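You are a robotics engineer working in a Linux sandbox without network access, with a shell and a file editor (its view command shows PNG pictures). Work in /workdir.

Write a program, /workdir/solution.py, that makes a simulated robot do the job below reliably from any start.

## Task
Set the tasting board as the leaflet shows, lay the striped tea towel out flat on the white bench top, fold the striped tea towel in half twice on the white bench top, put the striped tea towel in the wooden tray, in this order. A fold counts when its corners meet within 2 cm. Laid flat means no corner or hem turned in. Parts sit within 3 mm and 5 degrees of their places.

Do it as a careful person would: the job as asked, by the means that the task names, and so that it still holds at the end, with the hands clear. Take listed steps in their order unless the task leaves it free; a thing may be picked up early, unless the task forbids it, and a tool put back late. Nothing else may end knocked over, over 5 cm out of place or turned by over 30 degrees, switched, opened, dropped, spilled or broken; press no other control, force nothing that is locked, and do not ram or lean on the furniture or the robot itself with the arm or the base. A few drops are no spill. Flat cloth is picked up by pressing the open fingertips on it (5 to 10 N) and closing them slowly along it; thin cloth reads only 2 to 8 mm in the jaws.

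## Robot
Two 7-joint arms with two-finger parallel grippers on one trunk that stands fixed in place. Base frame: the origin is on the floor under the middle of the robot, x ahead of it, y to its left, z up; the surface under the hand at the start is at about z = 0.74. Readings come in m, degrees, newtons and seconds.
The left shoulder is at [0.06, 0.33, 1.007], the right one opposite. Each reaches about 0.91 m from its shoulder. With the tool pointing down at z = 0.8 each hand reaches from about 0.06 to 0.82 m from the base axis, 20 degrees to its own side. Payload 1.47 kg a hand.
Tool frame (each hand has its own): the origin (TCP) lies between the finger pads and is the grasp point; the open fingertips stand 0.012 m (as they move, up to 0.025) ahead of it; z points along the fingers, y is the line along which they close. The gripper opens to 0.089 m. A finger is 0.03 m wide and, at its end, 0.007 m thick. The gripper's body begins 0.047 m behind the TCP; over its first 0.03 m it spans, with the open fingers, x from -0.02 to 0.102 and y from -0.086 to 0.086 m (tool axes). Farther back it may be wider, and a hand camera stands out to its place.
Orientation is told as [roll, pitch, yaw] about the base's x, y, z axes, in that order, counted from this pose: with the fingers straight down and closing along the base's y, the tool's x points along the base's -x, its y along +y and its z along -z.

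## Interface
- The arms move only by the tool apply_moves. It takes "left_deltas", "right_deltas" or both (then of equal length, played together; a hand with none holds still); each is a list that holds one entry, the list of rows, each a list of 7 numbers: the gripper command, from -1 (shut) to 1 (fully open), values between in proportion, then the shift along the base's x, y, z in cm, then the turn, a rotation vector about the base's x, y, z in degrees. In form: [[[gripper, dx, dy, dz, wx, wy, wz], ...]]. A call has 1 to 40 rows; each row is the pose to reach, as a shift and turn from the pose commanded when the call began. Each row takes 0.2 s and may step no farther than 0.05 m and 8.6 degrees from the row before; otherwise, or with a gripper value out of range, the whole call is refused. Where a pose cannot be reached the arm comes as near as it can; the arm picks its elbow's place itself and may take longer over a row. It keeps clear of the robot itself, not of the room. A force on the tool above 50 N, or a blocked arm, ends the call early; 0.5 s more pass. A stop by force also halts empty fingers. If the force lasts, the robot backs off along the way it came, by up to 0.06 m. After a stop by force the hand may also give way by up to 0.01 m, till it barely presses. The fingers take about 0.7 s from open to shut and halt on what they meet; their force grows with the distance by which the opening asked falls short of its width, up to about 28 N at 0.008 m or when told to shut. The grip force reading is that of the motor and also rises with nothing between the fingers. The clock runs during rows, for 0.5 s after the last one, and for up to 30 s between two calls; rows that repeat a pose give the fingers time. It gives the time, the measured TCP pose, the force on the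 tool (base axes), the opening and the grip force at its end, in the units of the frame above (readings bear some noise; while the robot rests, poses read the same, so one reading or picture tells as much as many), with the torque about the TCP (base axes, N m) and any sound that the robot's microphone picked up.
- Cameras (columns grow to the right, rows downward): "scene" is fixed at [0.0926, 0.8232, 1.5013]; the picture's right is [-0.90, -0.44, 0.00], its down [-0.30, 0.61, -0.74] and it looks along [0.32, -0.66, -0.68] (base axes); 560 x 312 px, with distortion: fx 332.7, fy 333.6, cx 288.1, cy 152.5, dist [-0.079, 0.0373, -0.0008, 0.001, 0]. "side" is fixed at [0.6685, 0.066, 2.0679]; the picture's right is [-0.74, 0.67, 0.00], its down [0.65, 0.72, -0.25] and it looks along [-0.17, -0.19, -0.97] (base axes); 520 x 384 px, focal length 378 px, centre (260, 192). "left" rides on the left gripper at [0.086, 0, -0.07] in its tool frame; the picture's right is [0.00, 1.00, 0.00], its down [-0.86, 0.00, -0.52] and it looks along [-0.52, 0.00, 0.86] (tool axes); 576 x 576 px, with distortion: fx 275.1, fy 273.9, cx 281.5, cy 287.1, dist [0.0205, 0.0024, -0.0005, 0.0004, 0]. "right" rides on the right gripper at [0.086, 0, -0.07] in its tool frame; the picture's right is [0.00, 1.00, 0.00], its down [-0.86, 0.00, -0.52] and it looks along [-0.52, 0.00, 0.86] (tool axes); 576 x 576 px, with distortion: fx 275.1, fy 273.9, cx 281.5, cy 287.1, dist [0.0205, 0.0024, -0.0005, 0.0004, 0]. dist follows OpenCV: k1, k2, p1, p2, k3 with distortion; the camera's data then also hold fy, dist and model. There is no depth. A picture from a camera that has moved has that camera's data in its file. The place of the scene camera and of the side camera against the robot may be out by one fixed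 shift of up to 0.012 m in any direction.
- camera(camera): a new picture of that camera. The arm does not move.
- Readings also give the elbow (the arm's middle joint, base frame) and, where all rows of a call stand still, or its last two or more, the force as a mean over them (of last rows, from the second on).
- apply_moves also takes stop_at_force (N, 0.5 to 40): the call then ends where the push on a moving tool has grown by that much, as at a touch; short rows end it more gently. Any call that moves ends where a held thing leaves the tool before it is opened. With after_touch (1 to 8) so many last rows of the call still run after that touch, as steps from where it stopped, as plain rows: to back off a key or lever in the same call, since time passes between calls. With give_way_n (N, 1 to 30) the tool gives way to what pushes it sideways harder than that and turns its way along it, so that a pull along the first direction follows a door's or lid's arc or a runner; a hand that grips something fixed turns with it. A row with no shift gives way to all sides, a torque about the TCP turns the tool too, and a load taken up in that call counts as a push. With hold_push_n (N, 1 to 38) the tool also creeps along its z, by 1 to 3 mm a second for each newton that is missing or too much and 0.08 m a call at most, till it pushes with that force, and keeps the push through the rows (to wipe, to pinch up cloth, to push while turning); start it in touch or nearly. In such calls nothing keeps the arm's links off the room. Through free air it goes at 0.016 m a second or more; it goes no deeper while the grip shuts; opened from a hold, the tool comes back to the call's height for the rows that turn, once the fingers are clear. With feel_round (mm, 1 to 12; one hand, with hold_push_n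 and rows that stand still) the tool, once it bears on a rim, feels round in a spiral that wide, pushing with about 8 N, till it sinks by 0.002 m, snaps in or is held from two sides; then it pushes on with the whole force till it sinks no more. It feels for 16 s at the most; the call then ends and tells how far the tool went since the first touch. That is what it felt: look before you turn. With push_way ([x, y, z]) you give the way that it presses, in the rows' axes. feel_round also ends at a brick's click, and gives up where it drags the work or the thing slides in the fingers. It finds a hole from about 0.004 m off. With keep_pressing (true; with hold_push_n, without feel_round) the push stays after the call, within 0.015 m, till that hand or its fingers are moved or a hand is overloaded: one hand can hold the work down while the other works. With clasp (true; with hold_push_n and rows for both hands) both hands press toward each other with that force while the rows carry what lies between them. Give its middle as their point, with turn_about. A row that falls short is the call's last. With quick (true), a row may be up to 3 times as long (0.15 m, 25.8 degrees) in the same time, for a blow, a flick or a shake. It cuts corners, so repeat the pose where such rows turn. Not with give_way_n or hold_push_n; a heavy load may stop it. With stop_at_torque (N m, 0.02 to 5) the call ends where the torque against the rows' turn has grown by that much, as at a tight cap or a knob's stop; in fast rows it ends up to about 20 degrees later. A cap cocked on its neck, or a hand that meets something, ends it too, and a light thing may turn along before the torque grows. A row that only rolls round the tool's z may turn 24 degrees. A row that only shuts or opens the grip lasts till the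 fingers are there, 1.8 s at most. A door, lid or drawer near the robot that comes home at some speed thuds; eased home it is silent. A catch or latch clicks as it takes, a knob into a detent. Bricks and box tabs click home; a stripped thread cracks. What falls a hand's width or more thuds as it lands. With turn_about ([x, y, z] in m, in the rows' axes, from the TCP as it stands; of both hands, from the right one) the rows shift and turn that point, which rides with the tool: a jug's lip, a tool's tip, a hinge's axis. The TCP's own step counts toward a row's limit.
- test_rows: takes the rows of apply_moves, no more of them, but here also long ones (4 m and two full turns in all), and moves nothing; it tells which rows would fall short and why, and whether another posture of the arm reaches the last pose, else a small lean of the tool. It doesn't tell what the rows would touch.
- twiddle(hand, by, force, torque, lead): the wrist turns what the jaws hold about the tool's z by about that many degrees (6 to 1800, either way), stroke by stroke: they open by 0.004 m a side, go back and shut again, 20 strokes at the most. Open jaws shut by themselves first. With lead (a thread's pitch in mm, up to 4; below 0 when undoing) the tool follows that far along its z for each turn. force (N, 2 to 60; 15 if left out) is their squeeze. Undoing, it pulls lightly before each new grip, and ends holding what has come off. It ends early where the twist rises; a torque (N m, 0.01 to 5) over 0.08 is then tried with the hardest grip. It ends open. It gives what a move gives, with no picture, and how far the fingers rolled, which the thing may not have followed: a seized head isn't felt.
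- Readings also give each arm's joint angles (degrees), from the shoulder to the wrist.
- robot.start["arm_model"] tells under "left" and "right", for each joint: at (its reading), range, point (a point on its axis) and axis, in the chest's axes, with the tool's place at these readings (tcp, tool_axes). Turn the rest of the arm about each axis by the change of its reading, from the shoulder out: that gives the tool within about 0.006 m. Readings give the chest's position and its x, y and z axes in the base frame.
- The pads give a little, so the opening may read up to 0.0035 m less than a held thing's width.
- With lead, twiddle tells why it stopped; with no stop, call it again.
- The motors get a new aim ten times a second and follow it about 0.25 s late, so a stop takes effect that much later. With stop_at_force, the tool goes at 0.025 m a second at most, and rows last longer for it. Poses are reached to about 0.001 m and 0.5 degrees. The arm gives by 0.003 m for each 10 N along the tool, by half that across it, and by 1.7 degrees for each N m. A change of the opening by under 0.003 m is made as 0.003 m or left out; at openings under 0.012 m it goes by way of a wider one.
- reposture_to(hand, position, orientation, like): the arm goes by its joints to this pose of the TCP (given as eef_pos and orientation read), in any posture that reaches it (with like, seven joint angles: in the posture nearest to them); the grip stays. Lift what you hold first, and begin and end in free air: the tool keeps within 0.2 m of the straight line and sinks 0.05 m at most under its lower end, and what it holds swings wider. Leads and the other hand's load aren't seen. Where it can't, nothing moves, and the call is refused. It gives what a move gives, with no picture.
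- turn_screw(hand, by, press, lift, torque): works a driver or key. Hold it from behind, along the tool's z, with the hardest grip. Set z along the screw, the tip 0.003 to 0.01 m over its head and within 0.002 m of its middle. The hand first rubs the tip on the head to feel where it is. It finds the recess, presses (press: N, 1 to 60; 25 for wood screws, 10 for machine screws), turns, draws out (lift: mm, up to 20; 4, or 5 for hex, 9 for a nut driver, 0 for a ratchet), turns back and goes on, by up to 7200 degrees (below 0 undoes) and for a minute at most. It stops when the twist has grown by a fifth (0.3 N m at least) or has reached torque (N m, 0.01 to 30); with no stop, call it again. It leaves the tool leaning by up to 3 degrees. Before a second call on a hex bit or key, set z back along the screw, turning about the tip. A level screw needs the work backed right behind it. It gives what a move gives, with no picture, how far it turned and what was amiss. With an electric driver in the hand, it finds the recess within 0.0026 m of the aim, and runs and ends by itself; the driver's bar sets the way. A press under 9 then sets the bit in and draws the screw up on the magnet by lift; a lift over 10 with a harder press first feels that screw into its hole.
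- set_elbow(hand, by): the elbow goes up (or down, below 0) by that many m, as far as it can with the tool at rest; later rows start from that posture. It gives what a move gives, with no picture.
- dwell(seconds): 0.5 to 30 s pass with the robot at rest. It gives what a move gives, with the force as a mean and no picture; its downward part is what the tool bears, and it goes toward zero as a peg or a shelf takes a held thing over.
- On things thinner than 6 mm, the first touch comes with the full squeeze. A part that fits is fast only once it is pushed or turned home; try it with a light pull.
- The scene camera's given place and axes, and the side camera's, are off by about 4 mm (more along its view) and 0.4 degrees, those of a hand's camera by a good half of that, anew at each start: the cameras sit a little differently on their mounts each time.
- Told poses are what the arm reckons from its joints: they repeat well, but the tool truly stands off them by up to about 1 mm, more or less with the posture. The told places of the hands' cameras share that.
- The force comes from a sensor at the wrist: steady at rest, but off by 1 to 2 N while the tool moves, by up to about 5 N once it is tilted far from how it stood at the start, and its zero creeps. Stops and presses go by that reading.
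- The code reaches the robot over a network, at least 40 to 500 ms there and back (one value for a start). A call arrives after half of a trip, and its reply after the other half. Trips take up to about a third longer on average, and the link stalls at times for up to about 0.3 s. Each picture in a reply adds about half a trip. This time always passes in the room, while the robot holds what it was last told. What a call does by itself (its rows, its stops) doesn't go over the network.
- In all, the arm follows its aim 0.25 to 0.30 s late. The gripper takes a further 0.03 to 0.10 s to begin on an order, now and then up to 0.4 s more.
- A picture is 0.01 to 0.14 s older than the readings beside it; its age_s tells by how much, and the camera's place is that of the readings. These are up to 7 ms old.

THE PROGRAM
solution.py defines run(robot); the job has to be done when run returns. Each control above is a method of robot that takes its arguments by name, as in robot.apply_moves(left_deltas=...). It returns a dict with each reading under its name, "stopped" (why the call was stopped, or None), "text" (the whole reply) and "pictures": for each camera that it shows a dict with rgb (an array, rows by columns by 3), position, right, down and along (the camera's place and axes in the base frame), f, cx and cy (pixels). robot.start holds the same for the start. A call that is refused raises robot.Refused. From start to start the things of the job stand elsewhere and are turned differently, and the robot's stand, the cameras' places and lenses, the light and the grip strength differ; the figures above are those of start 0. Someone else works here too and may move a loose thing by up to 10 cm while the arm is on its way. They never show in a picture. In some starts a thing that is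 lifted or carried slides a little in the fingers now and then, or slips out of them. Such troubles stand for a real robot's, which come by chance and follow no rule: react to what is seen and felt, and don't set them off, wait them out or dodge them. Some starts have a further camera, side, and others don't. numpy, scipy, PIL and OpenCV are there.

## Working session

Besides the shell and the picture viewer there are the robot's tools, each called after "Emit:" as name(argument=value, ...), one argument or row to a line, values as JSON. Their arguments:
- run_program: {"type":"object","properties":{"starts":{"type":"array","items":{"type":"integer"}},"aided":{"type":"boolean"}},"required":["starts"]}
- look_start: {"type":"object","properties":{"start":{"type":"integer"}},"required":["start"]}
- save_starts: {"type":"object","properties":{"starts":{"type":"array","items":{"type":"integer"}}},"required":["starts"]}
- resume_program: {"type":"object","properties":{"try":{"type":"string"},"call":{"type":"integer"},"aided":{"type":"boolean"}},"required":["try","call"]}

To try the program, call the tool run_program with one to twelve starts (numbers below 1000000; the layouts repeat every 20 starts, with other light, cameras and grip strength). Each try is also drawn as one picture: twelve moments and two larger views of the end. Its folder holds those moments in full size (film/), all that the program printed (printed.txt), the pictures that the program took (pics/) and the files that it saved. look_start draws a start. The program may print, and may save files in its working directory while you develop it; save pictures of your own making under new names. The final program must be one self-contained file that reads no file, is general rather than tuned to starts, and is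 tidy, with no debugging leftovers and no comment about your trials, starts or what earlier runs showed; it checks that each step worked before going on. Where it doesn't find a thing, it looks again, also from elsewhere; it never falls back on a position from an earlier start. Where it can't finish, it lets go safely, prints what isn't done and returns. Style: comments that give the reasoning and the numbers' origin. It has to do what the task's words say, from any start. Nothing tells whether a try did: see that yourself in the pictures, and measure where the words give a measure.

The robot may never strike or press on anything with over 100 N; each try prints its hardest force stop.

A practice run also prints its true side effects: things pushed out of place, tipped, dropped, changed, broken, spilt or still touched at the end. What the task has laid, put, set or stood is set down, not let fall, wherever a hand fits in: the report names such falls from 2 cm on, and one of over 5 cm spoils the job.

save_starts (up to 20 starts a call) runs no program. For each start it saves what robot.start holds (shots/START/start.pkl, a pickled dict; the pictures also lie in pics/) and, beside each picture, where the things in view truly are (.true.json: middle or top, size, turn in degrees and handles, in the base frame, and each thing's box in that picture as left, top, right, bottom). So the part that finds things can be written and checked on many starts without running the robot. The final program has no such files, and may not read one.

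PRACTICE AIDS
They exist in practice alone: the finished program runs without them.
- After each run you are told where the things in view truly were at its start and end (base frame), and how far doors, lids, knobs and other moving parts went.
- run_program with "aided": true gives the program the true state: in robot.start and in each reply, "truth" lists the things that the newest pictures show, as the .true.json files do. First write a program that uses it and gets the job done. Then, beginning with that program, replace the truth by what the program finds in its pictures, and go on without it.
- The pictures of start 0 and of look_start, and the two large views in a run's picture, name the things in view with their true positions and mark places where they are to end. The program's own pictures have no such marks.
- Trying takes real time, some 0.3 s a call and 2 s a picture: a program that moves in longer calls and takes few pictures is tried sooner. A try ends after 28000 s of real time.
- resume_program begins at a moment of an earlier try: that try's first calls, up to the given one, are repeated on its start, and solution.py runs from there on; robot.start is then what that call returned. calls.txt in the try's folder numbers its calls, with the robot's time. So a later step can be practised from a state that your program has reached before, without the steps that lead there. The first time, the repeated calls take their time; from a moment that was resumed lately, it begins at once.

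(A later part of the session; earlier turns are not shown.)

```bash
cd /workdir && cat src/35_bench.py src/40_board.py dev/dbg.py dev/b1.py
```

```text
class Part:
    def __init__(self, kind, xy, foot_z):
        self.kind, self.xy, self.foot_z = kind, xy, foot_z
        self.block = Block(xy, foot_z + kind.height, radius=0.0295)


class Bench:
    """Where things stand, as last seen, and the looks that keep it up to date."""

    def __init__(self, arms):
        self.arms = arms
        self.tray = self.board = self.edge = self.leaflet = None
        self.parts = []

    def blocks(self, without=None):
        known = [self.tray, self.board, *(self.leaflet or [])]
        return [b for b in known if b] + [p.block for p in self.parts if p is not without]

    def clearance(self, points, without=None):
        return min([b.clearance(points) for b in self.blocks(without)], default=1.0)

    def rise(self, hands, z=CLEAR_Z):
        """Lifts these hands straight up, if they are lower than z."""
        low = {h: in_reach(h, self.arms.pose[h].but(z=z)) for h in hands
               if self.arms.pose[h].z < z - 0.005}
        if low:
            self.arms.move(low)

    def travel(self, poses, rest=0):
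        """Takes empty hands to these poses, over everything that stands on the bench."""
        self.rise(poses)
        self.arms.move({h: [in_reach(h, p.but(z=max(p.z, CLEAR_Z))), in_reach(h, p)]
                        for h, p in poses.items()}, rest=rest)

    def look_at(self, hand, xy, z, yaw):
        """A picture with xy some 12 degrees off straight down, mid-way in the free field."""
        ahead = CAMERA_OUT - 0.21 * (z + CAMERA_UP - BENCH_Z)
        self.travel({hand: Pose(xy + ahead * direction(yaw), z, yaw)}, rest=2)
        return self.arms.picture(hand)

    def survey(self):
        # Both cameras turn inward: that is the short way round from the start, at a height
        # above the leaflet.
        self.arms.move({h: in_reach(h, p.but(z=1.08, gap=FULL_GAP)) for h, p in self.arms.pose.items()})
        self.travel({"left": Pose((0.43, 0.12), 1.08, 90), "right": Pose((0.43, -0.42), 1.08, 270)}, 2)
        self.find_tray(self.arms.picture("right"))
        for count, pic in enumerate(self.left_views()):
            if count and self.board and self.edge and self.leaflet and self.all_parts_seen():
                break
        if not (self.board and self.edge):
            raise Failed("the board or the bench's edge was not found")
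        # With no leaflet in sight, nothing behind the board counts as free.
        self.leaflet = self.leaflet or [Block(self.board.xy + (0.29, 0.0), 1.0, (0.3, 0.6))]

    def left_views(self):
        """Pictures of the left part of the bench from ever new places, each taken in."""
        for xy, z, yaw in (((0.43, 0.12), 1.08, 90), ((0.43, 0.36), 1.08, 90), ((0.55, 0.25), 1.06, 30),
                           ((0.42, -0.05), 1.04, 90), ((0.35, 0.2), 1.0, 180), ((0.35, 0.42), 1.0, 180),
                           ((0.58, 0.4), 1.03, 180), ((0.56, 0.12), 1.03, 180)):
            self.travel({"left": Pose(xy, z, yaw)}, rest=2)
            pic = self.arms.picture("left")
            self.board = find_board(pic) or self.board
            self.edge = self.edge or find_front_edge(pic, self.tray)
            if self.board:
                self.leaflet = self.leaflet or find_leaflet(pic, self.board)
            self.note_parts(pic)
            yield pic

    def find_tray(self, pic):
        for y in (-0.55, -0.35, -0.6, -0.45):
            tray, whole = find_tray(pic)
            if whole:
                self.tray = tray
                return
            pic = self.look_at("right", tray.xy if tray else np.array([0.45, y]), 1.08,
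                               self.arms.pose["right"].yaw)
        raise Failed("the tray was not found")

    def note_parts(self, pic, centre=None, reach=0.45):
        """Takes in the loose parts that this picture shows."""
        for kind in (BOWL, CUP, LID):
            for xy in find_rings(pic, kind, BENCH_Z, centre, reach):
                if not (self.board and self.board.beside(xy) < 0.01):
                    self.note(Part(kind, xy, BENCH_Z))

    def note(self, part):
        """A part replaces whatever was thought to stand in its place."""
        self.parts = [p for p in self.parts
                      if dist(p.xy, part.xy) > 0.04 or p.foot_z + 0.03 < part.foot_z] + [part]
        return part

    def loose(self, kind):
        return [p for p in self.parts if p.kind is kind and p.foot_z == BENCH_Z]

    def all_parts_seen(self):
        return all(len(self.loose(kind)) >= count for kind, count in ((CUP, 1), (LID, 1), (BOWL, 3)))


# ---------------------------------------------------------------------------- the tasting board

# The leaflet: the cup into the large recess, the lid onto it, a bowl into each small recess.
# width: where the fingers take it; grip_z: the TCP's height over its foot, which puts the pads
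# on the cup's wall, the lid's knob and the bowl's rim; seat: the circle that takes it, which
# lies at seat_z and lets its foot sink in by sink.
Step = namedtuple("Step", "kind width grip_z seat seat_foot_z sink")
RECESS_DEPTH = 0.004
STEPS = ([Step(CUP, 0.057, 0.058, LARGE_RECESS, BOARD_Z, RECESS_DEPTH),
          Step(LID, 0.016, 0.043, CUP, BOARD_Z - RECESS_DEPTH, 0.005)]
         + 3 * [Step(BOWL, 0.056, 0.044, SMALL_RECESS, BOARD_Z, RECESS_DEPTH)])
IN_PLACE = 0.0018   # of the 3 mm allowed; the rest is left for the camera's error


class BoardSetter:
    """Sets the parts on the board with the left hand, on whose side they stand."""

    def __init__(self, bench):
        self.bench, self.arms = bench, bench.arms
        self.seats = {}

    def run(self):
        self.calibrate()
        for step in STEPS:
            self.set_part(step)
        self.check()

    @property
    def hand(self):
        return self.arms.pose["left"]

    def go(self, *poses, **options):
        return self.arms.move({"left": list(poses)}, **options)

    def calibrate(self):
        """Sees the four recesses from four sides and two heights, to learn the camera's mount."""
        views = []
        for turn, z in ((-120, 1.0), (-40, 0.89), (40, 1.0), (120, 0.89), (80, 0.95), (0, 0.92),
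                        (-80, 0.95), (-120, 0.9)):
            board = self.bench.board
            pic = self.bench.look_at("left", board.xy, z, mid_yaw("left", board.xy) + turn)
            large, small = (find_rings(pic, kind, BOARD_Z, board.xy, 0.2)
                            for kind in (LARGE_RECESS, SMALL_RECESS))
            self.bench.board = find_board(pic) or board
            if len(large) == 1 and len(small) == 3:
                middle = np.mean(large + small, 0)
                small.sort(key=lambda xy: (heading(xy - middle) - heading(large[0] - middle)) % 360)
                spots = np.array(large + small)
                if views and np.abs(spots - views[-1][1]).max() > 0.018:   # the board was moved
                    views = []
                views.append((pic, spots))
                self.seats = {LARGE_RECESS: large, SMALL_RECESS: small}
            if len(views) == 4:
                self.arms.mount["left"] = fit_mount(views, BOARD_Z)
                return
        raise Failed("the board's recesses were not found")

    def set_part(self, step):
        part = None
        for _ in range(8):
            part = self.take(step, part or self.choose(step.kind))
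            if part is None:
                continue
            part, seat = self.put(step, part)
            if part and seat is not None and dist(part.xy, seat) < IN_PLACE:
                self.seats[step.seat] = [s for s in self.seats[step.seat] if dist(s, seat) > 0.03]
                self.seats[step.kind] = [part.xy]
                return
        raise Failed(f"the {step.kind.name} is not in its place")

    def choose(self, kind):
        """The loose part of this kind nearest to the board, which clears the way for the rest."""
        views = self.bench.left_views()
        while not self.bench.loose(kind):
            if next(views, None) is None:
                raise Failed(f"no {kind.name} was found")
        return min(self.bench.loose(kind), key=lambda p: dist(p.xy, self.bench.board.xy))

    def grasp_pose(self, step, part):
        """The grasp with most room round the hand; it leans only about the line of closing."""
        best = (-np.inf, None)
        for yaw in mid_yaw("left", part.xy) + np.arange(-135.0, 136.0, 15.0):
            for pitch in (0, 8, -8, 16, -16, 24, -24):
                pose = Pose(part.xy, part.foot_z + step.grip_z, yaw, pitch * direction(yaw),
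                            step.width + 0.018)
                if all(NEAREST < stretch("left", pose.but(z=pose.z + up)) < FARTHEST for up in (0, 0.06)):
                    room = min(self.bench.clearance(hand_points(pose), part), 0.02)
                    score = room - 0.0006 * abs(pitch) - 0.00001 * abs(yaw - self.hand.yaw)
                    best = max(best, (score, pose), key=lambda b: b[0])
        if best[1] is None:
            raise Failed(f"the {step.kind.name} is out of reach")
        return best[1]

    def see_again(self, part):
        """The part as the camera now shows it, or None; either way the bench is told."""
        pic = self.arms.picture("left")
        self.bench.parts = [p for p in self.bench.parts if p is not part]
        found = find_rings(pic, part.kind, part.foot_z, part.xy, 0.05)
        self.bench.note_parts(pic, part.xy, 0.17)
        return self.bench.note(Part(part.kind, found[0], part.foot_z)) if found else None

    def take(self, step, part):
        """Grips the part, looking once more from just above it. None if it wasn't there."""
        for _ in range(3):
            grasp = self.grasp_pose(step, part)
            above = grasp.but(z=grasp.z + 0.05, gap=FULL_GAP)
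            if dist(self.hand.pos, above.pos) < 0.02 and abs(self.hand.yaw - above.yaw) < 20:
                self.go(above, rest=2)
            else:
                self.bench.travel({"left": above}, rest=2)
            part = self.see_again(part)
            if part is None:
                return None
            if dist(part.xy, grasp.xy) < 0.012:
                break
        grasp = grasp.but(xy=part.xy)
        self.go(grasp.but(z=grasp.z + 0.035), rest=1)
        if self.go(grasp, step=0.008, stop_at_force=6):
            self.arms.grip({"left": 0.0})
            if abs(self.arms.gap("left") - step.width) < 0.005:
                self.bench.parts.remove(part)
                return part
            self.arms.grip({"left": grasp.gap})
        self.go(above)
        return None

    def load(self, step, pose):
        """Points on the hand and on the part in it."""
        rim = [(*(pose.xy + 0.03 * way), pose.z - step.grip_z + up)
               for way in AROUND[::6] for up in (0.0, step.kind.rim)]
        return np.vstack([hand_points(pose.but(gap=step.width)), rim])

    def lowest(self, step, pose):
        """The pose, raised till hand and part clear everything by 12 mm."""
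        for z in np.arange(pose.z, 1.0, 0.008):
            if self.bench.clearance(self.load(step, pose.but(z=z))) > 0.012:
                break
        return pose.but(z=z)

    def carry(self, step, goal):
        """Carries the part low, round things rather than over them, so that a slip is no fall."""
        start = self.hand
        floor = BENCH_Z + step.grip_z + 0.012
        count = int(max(dist(start.xy, goal.xy) / 0.02, abs(start.yaw - goal.yaw) / 7.0)) + 2
        routes = []
        for bow in (0.0, 0.05, -0.05, 0.1, -0.1):
            route = []
            for t in np.linspace(0.0, 1.0, count):
                pose = start.toward(goal, t)
                aside = bow * np.sin(np.pi * t) * left_of(unit(goal.xy - start.xy))
                pitch = start.lean @ direction(start.yaw)
                route.append(self.lowest(step, Pose(pose.xy + aside, floor, pose.yaw,
                                                    pitch * direction(pose.yaw), 0.0)))
            if bow == 0.0 or all(p.xy[0] > self.bench.edge + 0.04
                                 and NEAREST < stretch("left", p) < FARTHEST for p in route):
                routes.append((np.mean([p.z for p in route]) + 0.05 * abs(bow), route))
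        route = min(routes, key=lambda r: r[0])[1]
        heights = np.array([p.z for p in route[:-1]] + [goal.z])
        route = [p.but(z=heights[max(i - 1, 0):i + 2].max()) for i, p in enumerate(route)]
        self.go(*route, goal, step=0.025, rest=2)
        return abs(self.arms.gap("left") - step.width) < 0.006

    def seat_poses(self, step, seat):
        """Poses to set the part down from and to see the seat from, past the part."""
        pitch = self.hand.lean @ direction(self.hand.yaw)
        z = step.seat_foot_z + step.seat.rim - step.sink + step.grip_z
        best = (-np.inf, None, None)
        for yaw in mid_yaw("left", seat) + np.arange(-135.0, 136.0, 7.5):
            down = Pose(seat, z, yaw, pitch * direction(yaw), 0.0)
            view = self.lowest(step, down.but(xy=seat + (step.seat.edge + 0.02) * direction(yaw),
                                              z=z + 0.035))
            if NEAREST < stretch("left", down) and stretch("left", view) < FARTHEST:
                points = hand_points(down.but(gap=step.width + 0.014))
                room = min(self.bench.clearance(points[points[:, 2] > BOARD_Z + 0.005]), 0.012)
                score = room - 0.08 * (view.z - z) - 0.00001 * abs(yaw - self.hand.yaw)
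                best = max(best, (score, down, view), key=lambda b: b[0])
        if best[1] is None:
            raise Failed("the board is out of reach")
        return best[1:]

    def in_hand(self, step, pic):
        """How the part has shifted in the fingers: a ring that sank looks smaller and farther."""
        z = self.hand.z - step.grip_z + step.kind.rim
        xy, radius, share = fit_ring(pic, step.kind, self.hand.xy, z)
        true = pic["position"] + (np.append(xy, z) - pic["position"]) * step.kind.edge / radius
        return true - np.append(self.hand.xy, z), share

    def put(self, step, part):
        """Sets the held part on a seat. Gives the part as it then stands, and that seat."""
        seat = min(self.seats[step.seat], key=lambda s: dist(s, part.xy) > 0.03 and -dist(s, part.xy))
        down, view = self.seat_poses(step, seat)
        if not self.carry(step, view):
            self.arms.grip({"left": FULL_GAP})
            return None, None
        pic = self.arms.picture("left")
        found = find_rings({**pic, "gap": FULL_GAP}, step.seat, step.seat_foot_z, seat, 0.04)
        log('seat',step.seat.name,seat,found,'in hand',self.in_hand(step,pic))
        if not found:
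            raise Failed("no seat")
        seat = found[0]
        down = down.but(xy=seat)
        self.go(down.but(z=view.z), down.but(z=down.z + 0.009), step=0.02, rest=1)
        self.go(down.but(z=down.z - 0.006), step=0.0015, stop_at_force=3)
        log('touch',self.hand.z-down.z,self.arms.force('left'))
        self.arms.grip({"left": step.width + 0.014})
        self.go(self.hand.but(z=down.z + 0.04), self.hand.but(z=down.z + 0.05, gap=FULL_GAP), step=0.02, rest=2)
        part = self.see_again(Part(step.kind, seat, down.z - step.grip_z))
        log('PUT',step.kind.name,seat,part and part.xy-seat)
        return part, seat

    def check(self):
        pass

# ---------------- development only ----------------
import time as _time, pickle as _pickle
_T0=_time.time(); _LOG=[]; _N=[0]
def log(*a):
    with open('log.txt','a') as f: f.write(' '.join(np.array2string(x,precision=4,suppress_small=True) if isinstance(x,np.ndarray) else (f'{x:.4g}' if isinstance(x,float) else str(x)) for x in a)+'\n')
def truth(r,name): return [t for t in (r.get('truth') or []) if t['name']==name]
class Spy:
    def __init__(s,robot):
        s.r=robot; s.start=robot.start; s.Refused=robot.Refused; s.n=0; s.truth=robot.start.get('truth')
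        if 'left_eef_pos' not in s.start: s.start={**s.start,**s.dwell(seconds=0.5)}
    def __getattr__(s,name):
        f=getattr(s.r,name)
        def g(**kw):
            r=f(**kw); s.n+=1
            if r.get('truth'): s.truth=r['truth']
            if name=='camera':
                c=kw['camera']; p=r['pictures'][c]
                _pickle.dump({'pic':{k:v for k,v in p.items() if k!='rgb'},'truth':r.get('truth'),'r':{k:v for k,v in r.items() if k not in('pictures','truth','text')}},open(f'c{s.n:03d}_{c}.pkl','wb'))
                log(f'  #{s.n} camera {c}')
            elif name=='test_rows':
                if 'fall short' in r['text']: log(f'  #{s.n} test',r['text'][:260])
            else:
                hs=[h for h in HANDS if h+'_deltas' in kw] or ([kw['hand']] if 'hand' in kw else [])
                extra=[l for l in r['text'].split('\n') if not l.startswith(('clock','left_','right_','chest','left joints','right joints'))]
                o={k:v for k,v in kw.items() if 'deltas' not in k}
                t=truth(r,'striped tea towel')
                log(f"  #{s.n} {r['clock']:.1f}s/{_time.time()-_T0:.0f} {name[:5]}",o or '',*[f"{h[0]} n{len(kw.get(h+'_deltas',[[]])[0])} {r[h+'_eef_pos']} {r[h+'_orientation']} F{r.get(h+'_mean force') or r[h+'_force']} g{r[h+'_finger_gap']}/{r[h+'_gripper_force']} J{[int(j) for j in r[h+'_joint angles']]}" for h in hs],*[e[:230] for e in extra], ('\n        T '+str(t[0]['own_corners'])+' '+str(t[0]['lies_open'])+' '+str(t[0]['top_z'])) if t and globals().get('LOGT') else '')
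            return r
        return g
def tlog(S):
    for t in S.truth or []:
        if t['name'] in('tasting board','brewing cup','china lid','tasting bowl'): log('   true',t['name'],t['centre'],t.get('yaw'),t.get('tilt'),t.get('foot_top_z'))
def run(robot):
    S=Spy(robot); A=Arms(S); B=Bench(A)
    try:
        B.survey(); log('edge',B.edge,'tray',B.tray.xy,B.tray.size,B.tray.yaw,'board',B.board.xy,B.board.size,'leaf',B.leaflet[0].xy-[.15,.25],[(p.kind.name,np.round(p.xy,3).tolist()) for p in B.parts])
        BoardSetter(B).run(); log('mount',A.mount['left'])
        B.look_at('left',B.board.xy,0.95,A.pose['left'].yaw); tlog(S)
    except Exception as e:
        import traceback; log(traceback.format_exc()); tlog(S)
```

```bash
cd /workdir && cat src/50_towel_see.py dev/xc.py dev/x6.py dev/lg.sh dev/vw.py dev/ld.py dev/draw.py; ls runs/018*/ | head -60
```

```text
# ---------------------------------------------------------------------------- seeing the towel

# The towel, measured lying flat: the stripes run along its length; each edge band is blue.
TOWEL_LENGTH, TOWEL_WIDTH = 0.33, 0.282
STRIPE_PERIOD, WHITE_STRIPE, EDGE_BANDS = 0.038, 0.0125, (0.026, 0.016)


class Tip:
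    """A point that sticks out of the towel's outline.

    match is near 1 where the stripes round it are those of a corner lying open.
    """

    def __init__(self, xy, inward, match, along=None, band=None):
        self.xy, self.inward, self.match, self.along, self.band = xy, inward, match, along, band


class TowelView:
    """The towel's blue stripes and outline in a plan of the bench."""

    def __init__(self, plan):
        self.plan = plan
        colour = plan.balanced()
        # Lit folds still have twice as much blue as red; the bluest shadows have 1.3 times.
        blue = (colour[..., 2] > 1.6 * colour[..., 0]) & (colour[..., 2] > 0.25) & plan.seen
        blue = plan.opened(blue, 0.003)
        blobs = plan.outlines(plan.closed(blue, 0.031))   # bridges the white stripes
        self.found = bool(blobs) and area_of(blobs[0]) > 0.002
        if self.found:
            self.outline = blobs[0]
            self.mask = plan.filled(self.outline)
            self.blue = blue & self.mask
            self.area = area_of(self.outline)
            self.centre = plan.xy[self.mask].mean(0)
            hidden = np.pad(~plan.seen[1:-1, 1:-1], 1, constant_values=True)
            self.whole = not (cv2.dilate(hidden.astype(np.uint8), plan.disc(0.007))[self.mask]).any()

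    def tips(self):
        """The outline's convex points, each tried against the pattern of a corner."""
        line, reach = self.outline, int(0.024 / self.plan.cell)
        chord = (np.roll(line, reach, 0) + np.roll(line, -reach, 0)) / 2
        jut = np.linalg.norm(chord - line, axis=1) * self.plan.sample(self.mask, chord)
        tips = []
        for i in np.argsort(-jut):
            if jut[i] < 0.0075:
                break
            if all(dist(line[i], t.xy) > 0.022 for t in tips):
                tips.append(self._as_corner(line[i], unit(chord[i] - line[i])))
        return tips

    def _as_corner(self, xy, inward):
        # A patch of 45 by 62 mm from the corner on takes in the edge band, the first white
        # stripe and part of the next blue one; a 10 mm margin round it has to be bare bench.
        u, v = (a.ravel() for a in np.meshgrid(np.arange(-0.0085, 0.045, 0.003),
                                               np.arange(-0.0085, 0.062, 0.003)))
        shifts = np.stack(np.meshgrid(*[np.arange(-0.004, 0.0041, 0.002)] * 2), -1).reshape(-1, 2)
        best = Tip(xy, inward, 0.0)
        for band in EDGE_BANDS:
            inside = (u > 0) & (v > 0)
            stripe = inside & ((v < band) | ((v - band) % STRIPE_PERIOD > WHITE_STRIPE))
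            parts = (stripe, inside & ~stripe, (u < 0) & (v > 0), v < 0)
            for side in (1, -1):
                for turn in np.arange(-28.0, 29.0, 4.0):
                    along = direction(heading(inward) - 45 * side + turn)
                    across = side * left_of(along)
                    patch = np.outer(u, along) + np.outer(v, across)
                    right = self.plan.sample(self.blue, xy + shifts[:, None] + patch) == stripe
                    score = np.prod([right[:, part].mean(1) for part in parts], axis=0)
                    k = np.argmax(score)
                    if score[k] > best.match:
                        best = Tip(xy + shifts[k], unit(along + across), score[k], along, band)
        return best if best.match > 0.5 else Tip(xy, inward, best.match)
LOGT=True
BENCH=0.74
def fit_reach(h,p,way=None):
    way=unit(p.xy-SHOULDER[h]) if way is None else np.array(way,float)
    for k in range(0,71,2):
        q=p.but(lean=p.lean+k*way)
        if stretch(h,q)<0.618: return q
    return q
class X:
    def __init__(s,robot):
        s.A=Arms(Spy(robot)); s.k=0
        s.bx,s.by=truth(robot.start,'white bench top')[0]['top'][:2] if truth(robot.start,'white bench top') else BXY
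        s.edge=s.bx-0.34; s.cy=s.by-0.045
        s.rng=np.random.default_rng(int(1e4*s.A.pose['left'].xy.sum()+1e4))
    def tw(s): return truth({'truth':s.A.robot.truth},'striped tea towel')[0]
    def corners(s): return np.array(s.tw()['own_corners'])
    def sides(s):
        C=s.corners()[:,:2]; return np.array([dist(C[i],C[(i+1)%4]) for i in range(4)]+[dist(C[0],C[2]),dist(C[1],C[3])])
    def go(s,ways,**kw):
        A=s.A
        P=A.trace(ways,step=0.04)
        n=len(next(iter(P.values()))); m=min(room_between(*[P[h][i] if h in P else A.pose[h] for h in HANDS]) for i in range(n))
        if m<0.005: log('!!! ROOM',m)
        if m<-0.015: raise Failed('room')
        return A.move(ways,**kw)
    def look(s,z=0.743):
        A=s.A; bx,by=s.bx,s.by
        s.go({h:fit_reach(h,A.pose[h].but(z=max(A.pose[h].z,0.87))) for h in HANDS})
        s.go({'left':Pose([0.36,0.33],1.0,270)}) if s.k==0 else None
        s.go({'right':Pose([s.edge+0.21,by-0.09],1.1,90),'left':Pose([0.36,0.33],1.0,270)},rest=1,step=0.048)
        p=A.picture('right'); V=TowelView(Plan(p,(s.edge-0.02,by-0.28),(s.edge+0.50,by+0.22),z)); V.T=V.tips() if V.found else []
        s.V=V; s.k+=1; s.C=s.corners(); s.save(); log('LOOK',s.k,'call',A.robot.n,'sides',s.sides(),'z',s.C[:,2],s.tw()['lies_open'],s.tw()['top_z'])
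        return V
    def save(s,extra=(),txt=''):
        o=draw_view(s.V,s.V.T,s.C,extra); cv2.putText(o,txt,(3,510),0,0.55,(0,0,0)); cv2.imwrite(f'o{s.k}.png',o)
    def pinch(s,G,push=7):
        A=s.A
        s.go({h:p.but(z=0.777+0.0002*np.linalg.norm(p.lean)) for h,p in G.items()},step=0.02)
        P={h:A.pose[h] for h in G}
        A.play({h:[p]*4+[p.but(gap=p.gap*t,xy=p.xy+[0.0002*(k%2),0]) for k,t in enumerate((0.8,0.6,0.4,0,0,0),1)] for h,p in P.items()},hold_push_n=push)
        s.go({h:fit_reach(h,A.pose[h].but(z=A.pose[h].z+0.04)) for h in G},step=0.02,rest=2)
        ok={h:A.gap(h)>0.001 for h in G}; log('PINCH',{h:A.gap(h) for h in G})
        return all(ok.values())
    def abort(s,hs):
        A=s.A
        s.go({h:A.pose[h].but(z=0.775) for h in hs},step=0.02); A.play({h:[A.pose[h].but(gap=0.05)] for h in hs})
    def drag1(s,e):
        A=s.A; by=s.by
        p=Pose(e,0.86,90 if s.k>1 else 20,gap=0.07)
        p=p.but(yaw=max(p.yaw,mid_yaw('right',e)-160))
        s.go({'right':[p,p.but(z=0.80)]}); s.go({'right':p.but(z=0.77)},stop_at_force=10); A.play({'right':[A.pose['right'].but(gap=0)]*2})
        p=p.but(gap=0,yaw=90)
        s.go({'right':[p.but(z=0.9),fit_reach('right',p.but(xy=[s.edge+0.04,s.cy],z=1.2))]},rest=2)
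        s.go({'right':[p.but(xy=[s.edge+0.05,s.cy],z=1.13),fit_reach('right',p.but(xy=[s.edge+0.38,s.cy],z=0.83)),fit_reach('right',p.but(xy=[s.edge+0.40,s.cy],z=0.79))]},step=0.035)
        A.play({'right':[A.pose['right'].but(gap=0.06)]})
    def plan(s,V,depth,side,gap):
        best=None
        for a in V.T:
            for b in V.T:
                d=dist(a.xy,b.xy); u=unit(a.xy-b.xy)
                if not 0.10<d<0.32 or u[1]<0.3: continue
                if max(t.xy[1] for t in (a,b))>s.by+0.15 or min(t.xy[1] for t in (a,b))<s.by-0.21: continue
                sc=sum(np.clip((t.match-0.4)/0.4,0,1)-4*(t.xy[0]-V.centre[0]) for t in (a,b))+3*min(d,0.3)
                if best and sc<best[0]: continue
                def spot(t,o):
                    n=left_of(u)*np.sign(left_of(u)@t.inward)
                    if t.inward@o>0.35 and t.inward@n>0.35: return t.xy+side*o+depth*n
                    return t.xy+0.02*t.inward
                pa,pb=spot(a,-u),spot(b,u)
                for ln in (0,8,16,24):
                    G={'left':Pose(pa,0.765,wind('left',pa,heading(u)+180),-u*ln,gap),'right':Pose(pb,0.765,wind('right',pb,heading(u)),u*ln,gap)}
                    if max(abs(G[h].yaw-mid_yaw(h,G[h].xy)) for h in HANDS)>172: break
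                    if max(stretch(h,G[h]) for h in HANDS)>0.62: break
                    if room_between(G['left'],G['right'])>0.02: best=(sc,G,ln,min(a.match,b.match)); break
        return best
    def reach2(s,G):
        u=unit(G['left'].xy-G['right'].xy)
        s.go({'right':fit_reach('right',G['right'].but(xy=G['right'].xy-0.05*u,z=0.9))},step=0.048)
        s.go({'left':fit_reach('left',G['left'].but(xy=G['left'].xy+0.05*u,z=0.9))},step=0.048)
        s.go({h:G[h].but(z=0.81) for h in HANDS})
    def two(s,G,ln,var):
        A=s.A; d=dist(G['left'].xy,G['right'].xy); e=s.edge
        s.reach2(G)
        if not s.pinch(G): s.abort(HANDS); return False
        def P(x,z,d,gap=0,lean=0):
            l=np.clip(ln*(0.2-d)/max(0.2-d0,0.01),0,ln)
            return {'left':fit_reach('left',Pose([x,s.cy+d/2],z,270,(lean,-l),gap=gap),None if x<e+0.2 or z<0.9 else (1,0)),'right':fit_reach('right',Pose([x,s.cy-d/2],z,90,(lean,l),gap=gap),None if x<e+0.2 or z<0.9 else (1,0))}
        d0=d; Z=1.19
        H=P(e+0.09,Z,d)
        s.go(H,step=0.035,rest=2)
        log('gaps',A.gap('left'),A.gap('right'))
        if min(A.gap(h) for h in HANDS)>0.001: s.go(P(e+0.09,Z,0.30),stop_at_force=2.5)
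        d=dist(A.pose['left'].xy,A.pose['right'].xy)-0.003; log('span',d,'hang',s.corners()[:,2]); s.span=d
        if d>0.25 and var['twd']:
            var['did']='toward'
            s.go(P(e+0.43,1.17,d),step=0.025,rest=5); log('hang',s.corners())
            W=[P(e+0.37,1.12,d),P(e+0.07,0.80,d),P(e+0.03,0.769,d)]
            s.go({h:[w[h] for w in W] for h in HANDS},step=0.03)
            log('before release',s.corners()); p=dict(A.pose)
            A.play({h:[p[h].but(gap=0.045)] for h in HANDS})
            return True
        if var['edge'] and e>0.24:
            var['did']='edge'; W=[P(e-0.03,1.18,d),P(e-0.03,1.10,d),P(e+0.12,1.02,d),P(e+0.35,0.80,d),P(e+0.385,0.772,d)]
        else:
            var['did']='bench'; W=[P(e-0.02,1.175,d),P(e+0.08,1.12,d),P(e+0.35,0.80,d),P(e+0.385,0.772,d)]
        s.go(W[0],rest=4,step=0.025); log('hang',s.corners()); W=W[1:]
        s.go({h:[w[h] for w in W] for h in HANDS},step=0.03)
        log('before release',s.corners())
        r=var['rel']; p=dict(A.pose); var['did']+=' '+r
        if r=='brush':
            A.play({h:[p[h].but(gap=0.03)]+[fit_reach(h,p[h].but(z=0.771,gap=0.03,xy=p[h].xy+[k*0.01,0])) for k in (1,2,3,4)] for h in HANDS})
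        else:
            A.play({h:[p[h].but(gap=0.05)] for h in HANDS})
        return True
BXY=(0.696,-0.11)
def spread(x):
    C=x.corners(); return max(dist(a,b) for a in C for b in C)
def L(c,th,z,d,yl,gap=0,ln=0,tl=0):
    u=direction(th)
    return {'left':fit_reach('left',Pose(c+u*d/2,z,th+yl,-u*ln+tl*left_of(u),gap)),'right':fit_reach('right',Pose(c-u*d/2,z,th,u*ln,gap))}
def pinch(x,G,jam,push=7):
    A=x.A
    x.go({h:p.but(z=0.779+0.0002*np.linalg.norm(p.lean)) for h,p in G.items()},step=0.02)
    P={h:A.pose[h] for h in G}
    A.play({h:[p]*4+[p.but(gap=p.gap*t,xy=p.xy+[0.0002*(k%2),0]) for k,t in enumerate((0.85,0.7,0.55,0.4,0.25,0,0,0),1)] for h,p in P.items()},hold_push_n=push)
    log('PINCH',{h:A.gap(h) for h in G})
    for h in G:
        for k in range(2):
            if A.gap(h)>jam:
                p=A.pose[h]; y=p.axes[:2,1]*(1 if k else -1)
                A.play({h:[p.but(gap=0.022),p.but(gap=0.022,lean=p.lean+6*y,z=p.z+0.001),p.but(gap=0.022,lean=p.lean+12*y,z=p.z+0.002),p.but(gap=0.0,lean=p.lean+12*y,z=p.z+0.002),p.but(gap=0.0,lean=p.lean+6*y,z=p.z+0.002),p.but(gap=0,z=p.z+0.002)]})
                log('UNJAM',h,A.gap(h))
    x.go({h:fit_reach(h,A.pose[h].but(z=A.pose[h].z+0.04)) for h in G},step=0.02,rest=2)
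    log('LIFTED',{h:A.gap(h) for h in G})
def run(robot):
    x=X(robot); A=x.A; x.k=3; e=x.edge; cy=x.cy
    x.look()
    C=x.corners(); m=C[:,:2].mean(0)
    o=np.argsort(C[:,0]); u=left_of(unit(C[o[2:],:2].mean(0)-C[o[:2],:2].mean(0)))
    w=0.195; d=w-0.036; c=m-u*w/2; th=heading(u); log('th',th)
    G=L(c,th,0.765,d,180,0.066,7); x.reach2(G); pinch(x,G,0.007); A.picture('left'); A.picture('right')
    x.go(L(c,th,0.93,d,180,0,7),step=0.025,rest=1); log('hang2',x.corners()); A.picture('left')
    c=np.array([e+0.18,cy-0.02]); a=np.array([1.,0])
    x.go(L(c-0.1*a,90,0.93,d,180,0,7),step=0.025,rest=3)
    W=[L(c+t*a,90,z,d,180,0,7) for t,z in ((-0.03,0.885),(0.045,0.80),(0.075,0.777))]
    x.go({h:[w[h] for w in W] for h in HANDS},step=0.02); log('laid2',x.corners())
    A.play({h:[A.pose[h].but(gap=0.04)]*2 for h in HANDS})
    x.look(); log('end2',x.corners(),spread(x))
    pts=x.V.outline; right=pts[np.abs(pts[:,0]-x.V.centre[0])<0.01,1].min()
    G={'right':Pose([x.V.centre[0],right+0.018],0.765,180,gap=0.05)}
    x.go({'right':G['right'].but(z=0.84)}); A.picture('right'); pinch(x,G,0.012); A.picture('right')
    p=A.pose['right']
    t=np.array([x.bx-0.16,x.by-0.36]); b=np.array([0,1.])
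    x.go({'right':[p.but(xy=[t[0],p.xy[1]-0.03],z=0.84),p.but(xy=t+0.1*b,z=0.84)]},step=0.02); log('hang3',x.corners()); A.picture('right'); A.picture('scene')
    x.go({'right':[p.but(xy=t+k*b,z=z) for k,z in ((0.0,0.83),(-0.085,0.785))]},step=0.02); log('laid3',x.corners())
    A.play({'right':[A.pose['right'].but(gap=0.04)]*2}); x.go({'right':A.pose['right'].but(z=0.88)}); x.go({'right':Pose(t,0.98,180)}); A.picture('right'); log('end3',x.corners(),spread(x),x.tw()['lies_open'],x.tw()['top_z'])
#!/bin/bash
# prints the non-call lines of a log, arrays joined
for r in /workdir/runs/$1*; do echo "--- $(basename $r)"; python3 - "$r/log.txt" <<'P'
import sys,re
t=open(sys.argv[1]).read()
t=re.sub(r'\n \[',' [',t); t=re.sub(r'\[ +','[',t); t=re.sub(r' +\]',']',t)
for l in t.split('\n'):
    if l.startswith('  #'):
        if re.search('passed its limit|out of reach|blocked|left the tool|fall short',l): print('   ',re.sub(r'J\[.*?\]|stops so far.*? N|\(the readings.*','',l)[:300])
    elif l and not l.startswith('        T'): print(re.sub(' +',' ',l)[:260])
P
done
#!/usr/bin/env python3
"""vw.py RUN cols scale names... -> v/a.jpg"""
import cv2,sys,glob,os,re
sys.path.insert(0,'/workdir/dev')
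from mont import mont
runs=[]
for a in sys.argv[1].split(','):
    runs+=sorted(glob.glob('/workdir/runs/'+a+('' if '_start' in a else '_*')),key=lambda r:int(re.findall(r'start(\d+)',r)[0]))
cols=int(sys.argv[2]); sc=float(sys.argv[3])
ims=[]
for run in runs:
  for n in sys.argv[4:]:
    for f in sorted(glob.glob(run+'/'+n+'.png')+glob.glob(run+'/'+n+'.jpg')):
        im=cv2.resize(cv2.imread(f),None,fx=sc,fy=sc,interpolation=cv2.INTER_AREA if sc<1 else cv2.INTER_CUBIC)
        cv2.putText(im,re.findall(r'start(\d+)',run)[0]+' '+os.path.basename(f)[:-4],(3,14),0,0.5,(0,0,255),1); ims.append(im)
cv2.imwrite(os.environ.get('O','/workdir/v/a.jpg'),mont(ims,cols),[1,88])
import pickle,glob,json,cv2,numpy as np,os,re
def load_run(run):
    """list of (n,cam,pic,meta) in order"""
    out=[]
    pk=sorted(glob.glob(run+'/c[0-9]*_*.pkl'),key=lambda f:int(re.findall(r'/c(\d+)_',f)[0]))
    pics=sorted([f for f in glob.glob(run+'/pics/*.png') if not os.path.basename(f).startswith('000_')],key=lambda f:int(os.path.basename(f).split('_')[0]))
    J=[(f,json.load(open(f[:-4]+'.json'))) for f in pics]; j=0
    for f in pk:
        d=pickle.load(open(f,'rb')); cam=f[:-4].split('_')[-1]; p=d['pic']
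        while j<len(J) and not (J[j][0].endswith(cam+'.png') and np.allclose(J[j][1]['position'],p['position'],atol=2e-4)): j+=1
        if j==len(J): break
        p['rgb']=cv2.imread(J[j][0])[...,::-1].copy(); j+=1
        out.append((int(re.findall(r'/c(\d+)_',f)[0]),cam,p,d))
    return out
def draw_view(V,tips=(),C=None,extra=()):
    P=V.plan; o=np.clip(P.rgb,0,255).astype(np.uint8)[...,::-1].copy(); o[~P.seen]//=2
    o=np.ascontiguousarray(o[::-1,::-1]); H,W=o.shape[:2]
    px=lambda q:(int(W-1-(q[1]-P.low[1])/P.cell),int(H-1-(q[0]-P.low[0])/P.cell))
    if V.found: cv2.polylines(o,[np.array([px(q) for q in V.outline[::3]])],True,(0,255,255),1)
    for t in tips:
        cv2.line(o,px(t.xy),px(t.xy+0.015*t.inward),(0,255,0),1); cv2.putText(o,f'{100*t.match:.0f}',px(t.xy-0.016*t.inward+[-.004,.008]),0,0.42,(0,110,0) if t.match<0.7 else (200,0,200),1)
    if C is not None:
        for k,c in enumerate(C): cv2.circle(o,px(c),3,(0,0,255),-1); cv2.putText(o,str(k),px(c),0,0.5,(0,0,255))
    for q in extra: cv2.circle(o,px(q),10,(255,255,255),2)
    return o
runs/018_start0/:
c003_right.pkl
c005_left.pkl
c007_left.pkl
c009_left.pkl
c011_left.pkl
c013_left.pkl
c015_left.pkl
c017_left.pkl
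c019_left.pkl
c022_left.pkl
c027_left.pkl
c032_left.pkl
c034_left.pkl
c039_left.pkl
c044_left.pkl
c047_left.pkl
c049_left.pkl
c052_left.pkl
c054_left.pkl
c056_left.pkl
c058_left.pkl
c060_left.pkl
c062_left.pkl
c064_left.pkl
c066_left.pkl
c068_left.pkl
c070_left.pkl
c072_left.pkl
calls.txt
film
film.png
log.txt
pics
printed.txt
solution.py

runs/018_start12/:
c003_right.pkl
c005_left.pkl
c007_left.pkl
c009_left.pkl
c011_left.pkl
c013_left.pkl
c015_left.pkl
c017_left.pkl
c019_left.pkl
c021_left.pkl
c024_left.pkl
c029_left.pkl
c034_left.pkl
c037_left.pkl
c039_left.pkl
c042_left.pkl
c044_left.pkl
c046_left.pkl
c049_left.pkl
c051_left.pkl
c053_left.pkl
c055_left.pkl
```

View /workdir/start0/pics/000_scene.png

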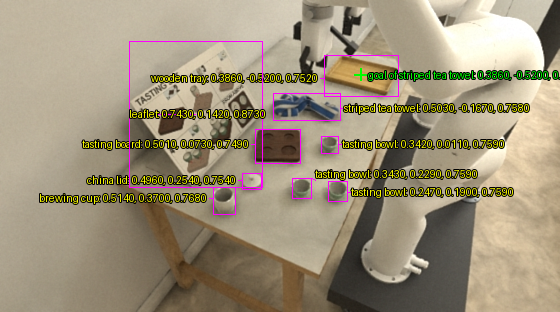

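```bash
cd /workdir && dev/lg.sh 018 | cut -c1-220; grep -n "#" runs/018_start12/log.txt | sed -n 20,48p | cut -c1-260
```

```text
--- 018_start0
edge 0.1968 tray [0.3886 -0.5159] [0.222 0.2775] -90 board [0.5007 0.0741] [0.1476 0.1503] leaf [0.6277 -0.0959] [('bowl', [0.342, 0.011]), ('brewing cup', [0.693, 0.27]), ('bowl', [0.343, 0.23]), ('bowl', [0.247, 0.19])
seat large recess [0.4519 0.088] [array([0.45238285, 0.08890928])] in hand (array([-0.00049714, -0.00052305, -0.00117278]), np.float64(0.9583333333333334))
touch -0.0025 [0. 0.3 0.3]
PUT brewing cup [0.4524 0.0889] [0.0025 -0.0011]
seat large recess [0.4519 0.088] [array([0.45200398, 0.08739934])] in hand (array([-0.00316178, -0.00051997, -0.00403284]), np.float64(0.9444444444444444))
touch 0.0074 [0.1 -0.1 0.1]
PUT brewing cup [0.452 0.0874] None
      #57 104.2s/79 apply  l n13 [0.7533, 0.2679, 0.8748] [-2.1, -8.2, 39.5] F[-4.6, 1.8, 3.4] g0.0868/0.1   stopped in row 12 (left hand): the force on the tool passed its limit at 50 N 
Traceback (most recent call last):
 File "solution.py", line 976, in run
 BoardSetter(B).run(); log('mount',A.mount['left'])
 ~~~~~~~~~~~~~~~~~~^^
 File "solution.py", line 677, in run
 self.set_part(step)
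 ~~~~~~~~~~~~~^^^^^^
 File "solution.py", line 721, in set_part
 raise Failed(f"the {step.kind.name} is not in its place")
<run_path>.Failed: the brewing cup is not in its place
 true tasting board [0.5, 0.072, 0.749] 26 0 [0.74, 0.758]
 true brewing cup [0.454, 0.088, 0.782] 105 9 [0.749, 0.816]
 true china lid [0.496, 0.254, 0.754] 95 0 [0.74, 0.769]
 true tasting bowl [0.343, 0.229, 0.759] -60 0 [0.74, 0.778]
 true tasting bowl [0.247, 0.19, 0.759] -71 0 [0.74, 0.778]
 true tasting bowl [0.342, 0.011, 0.759] 95 0 [0.74, 0.778]
--- 018_start12
edge 0.2026 tray [0.3888 -0.5116] [0.2205 0.2745] -90 board [0.4806 0.2239] [0.1497 0.1535] leaf [0.6596 -0.0801] [('bowl', [0.373, 0.023]), ('brewing cup', [0.218, 0.174]), ('brewing cup', [0.728, 0.279]), ('lid', [0.32
seat large recess [0.5058 0.2617] [array([0.50883597, 0.26015548])] in hand (array([-0.00148054, -0.00071785, -0.00162666]), np.float64(0.6111111111111112))
touch -0.0026 [0.4 0.5 -0.2]
PUT brewing cup [0.5088 0.2602] None
      #61 97.4s/79 apply  l n13 [0.7548, 0.2692, 0.8759] [-1.2, -8.0, 39.5] F[-11.87, -8.71, 16.58] g0.0868/0.0   stopped in row 13 (left hand): the force on the tool passed its limit at 50 N 
      #65 104.5s/85 apply  l n13 [0.7548, 0.2653, 0.8751] [-1.6, -7.7, 39.5] F[-3.7, 3.0, 3.0] g0.0868/0.0   stopped in row 12 (left hand): the force on the tool passed its limit at 50 N 
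Traceback (most recent call last):
 File "solution.py", line 976, in run
 BoardSetter(B).run(); log('mount',A.mount['left'])
 ~~~~~~~~~~~~~~~~~~^^
 File "solution.py", line 677, in run
 self.set_part(step)
 ~~~~~~~~~~~~~^^^^^^
 File "solution.py", line 721, in set_part
 raise Failed(f"the {step.kind.name} is not in its place")
<run_path>.Failed: the brewing cup is not in its place
 true tasting board [0.476, 0.222, 0.749] -86 0 [0.74, 0.758]
 true brewing cup [0.509, 0.26, 0.779] -120 0 [0.751, 0.807]
 true china lid [0.323, 0.121, 0.754] -147 0 [0.74, 0.769]
 true tasting bowl [0.564, 0.366, 0.759] 5 0 [0.74, 0.778]
 true tasting bowl [0.27, 0.348, 0.759] -98 0 [0.74, 0.778]
 true tasting bowl [0.369, 0.02, 0.759] 91 0 [0.74, 0.778]
21:  #20 32.3s/26 apply  l n11 [0.7278, 0.2792, 0.8489] [0.0, 24.1, 175.8] F[-1.01, -0.37, 2.74] g0.0887/0.2 J[31, 36, -30, 100, 35, 26, -23] 
22:  #21 camera left
23:  #22 33.4s/27 apply  l n1 [0.7278, 0.2787, 0.8701] [0.2, 23.9, 175.8] F[0.5, -0.2, -0.2] g0.0887/0.0 J[32, 34, -31, 99, 33, 29, -21] 
24:  #23 37.2s/29 apply  l n16 [0.2179, 0.174, 0.8481] [0.0, 0.0, -179.6] F[0.42, -0.08, -0.3] g0.0887/0.0 J[61, -46, -20, 173, -18, 52, 58] 
25:  #24 camera left
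26:  #25 38.4s/30 apply  l n2 [0.2137, 0.172, 0.8331] [0.1, 0.1, -179.6] F[-0.2, 0.1, -0.2] g0.0749/0.0 J[61, -43, -20, 175, -19, 48, 59] 
27:  #26 40.5s/31 apply {'stop_at_force': 6} l n6 [0.2135, 0.1723, 0.798] [0.0, 0.0, -179.5] F[0.0, 0.0, 0.1] g0.0749/0.0 J[60, -34, -22, 177, -20, 36, 59] 
28:  #27 42.3s/33 apply  l n2 [0.2139, 0.1723, 0.7982] [0.0, 0.0, -179.6] F[-0.05, 0.0, 0.41] g0.0564/21.9 J[60, -34, -22, 177, -20, 36, 59] 
29:  #28 46.0s/36 apply  l n15 [0.4613, 0.2624, 0.8475] [0.0, 0.3, 178.9] F[0.17, 0.08, -0.88] g0.0564/21.5 J[61, -2, -52, 140, -2, 40, 10] 
30:  #29 camera left
32:  #30 47.9s/39 apply  l n6 [0.5084, 0.2601, 0.8208] [0.0, 0.3, 178.9] F[-0.1, 0.0, -0.7] g0.0564/21.9 J[59, 15, -50, 130, 19, 40, -6] 
33:  #31 50.7s/41 apply {'stop_at_force': 3} l n12 [0.5093, 0.2604, 0.8094] [0.0, 0.3, 178.9] F[0.4, 0.5, -0.2] g0.0564/21.1 J[57, 17, -49, 130, 21, 38, -7] stopped in row 11 (left hand): the force on the tool changed by as much as was asked; the commanded pos
35:  #32 51.9s/42 apply  l n2 [0.5093, 0.2604, 0.8094] [0.0, 0.3, 178.9] F[0.11, 0.32, -0.06] g0.0712/0.1 J[57, 17, -49, 130, 21, 38, -7] 
36:  #33 53.7s/43 apply  l n6 [0.5089, 0.2605, 0.8623] [-0.1, -0.1, 178.9] F[-0.33, 0.14, -0.21] g0.0887/0.0 J[62, 9, -54, 128, 10, 46, 0] 
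37:  #34 camera left
39:  #35 54.8s/44 apply  l n1 [0.509, 0.2605, 0.8694] [0.0, -0.1, 178.9] F[-0.1, 0.0, 0.0] g0.0887/0.0 J[62, 8, -54, 128, 8, 47, 1] 
40:  #36 58.4s/46 apply  l n15 [0.4292, 0.1201, 1.08] [-0.2, 0.0, 90.0] F[0.09, -0.1, 0.25] g0.0887/0.1 J[79, -15, -43, 109, -10, 81, -51] 
41:  #37 camera left
42:  #38 62.3s/49 apply  l n13 [0.7405, 0.2727, 0.8597] [-1.7, -1.2, 39.2] F[-9.41, -4.13, 14.63] g0.0872/0.1 J[25, 54, -38, 63, 32, 70, -150] 
43:  #39 camera left
44:  #40 63.2s/51 apply  l n1 [0.7388, 0.2746, 0.8606] [-0.5, -0.4, 39.6] F[-6.7, -2.2, 3.9] g0.0876/0.1 J[25, 54, -38, 61, 31, 72, -149] 
45:  #41 66.5s/53 apply  l n13 [0.43, 0.122, 1.0782] [0.7, 0.3, 90.8] F[-0.4, 0.18, 0.31] g0.0887/0.0 J[85, -16, -48, 109, -11, 82, -49] 
46:  #42 camera left
47:  #43 69.5s/55 apply  l n9 [0.4299, 0.3625, 1.0773] [0.5, 0.0, 90.7] F[-0.12, 0.62, -0.12] g0.0887/0.1 J[68, -40, -50, 117, -30, 91, -64] 
48:  #44 camera left
49:  #45 72.5s/58 apply  l n9 [0.5488, 0.3579, 0.846] [0.5, 0.1, 93.9] F[0.35, -0.04, 0.11] g0.0887/0.0 J[111, -35, -108, 119, -41, 56, -60] 
50:  #46 camera left
51:  #47 73.6s/60 apply  l n1 [0.5482, 0.3584, 0.8679] [0.4, 0.1, 93.9] F[-0.7, 0.5, -0.1] g0.0887/0.1 J[109, -34, -104, 118, -39, 59, -61] 
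52:  #48 76.4s/61 apply  l n11 [0.4294, 0.1221, 1.0776] [0.5, -0.1, 91.1] F[-0.2, -0.12, 0.1] g0.0887/0.1 J[98, -21, -56, 109, -18, 84, -43] 
```

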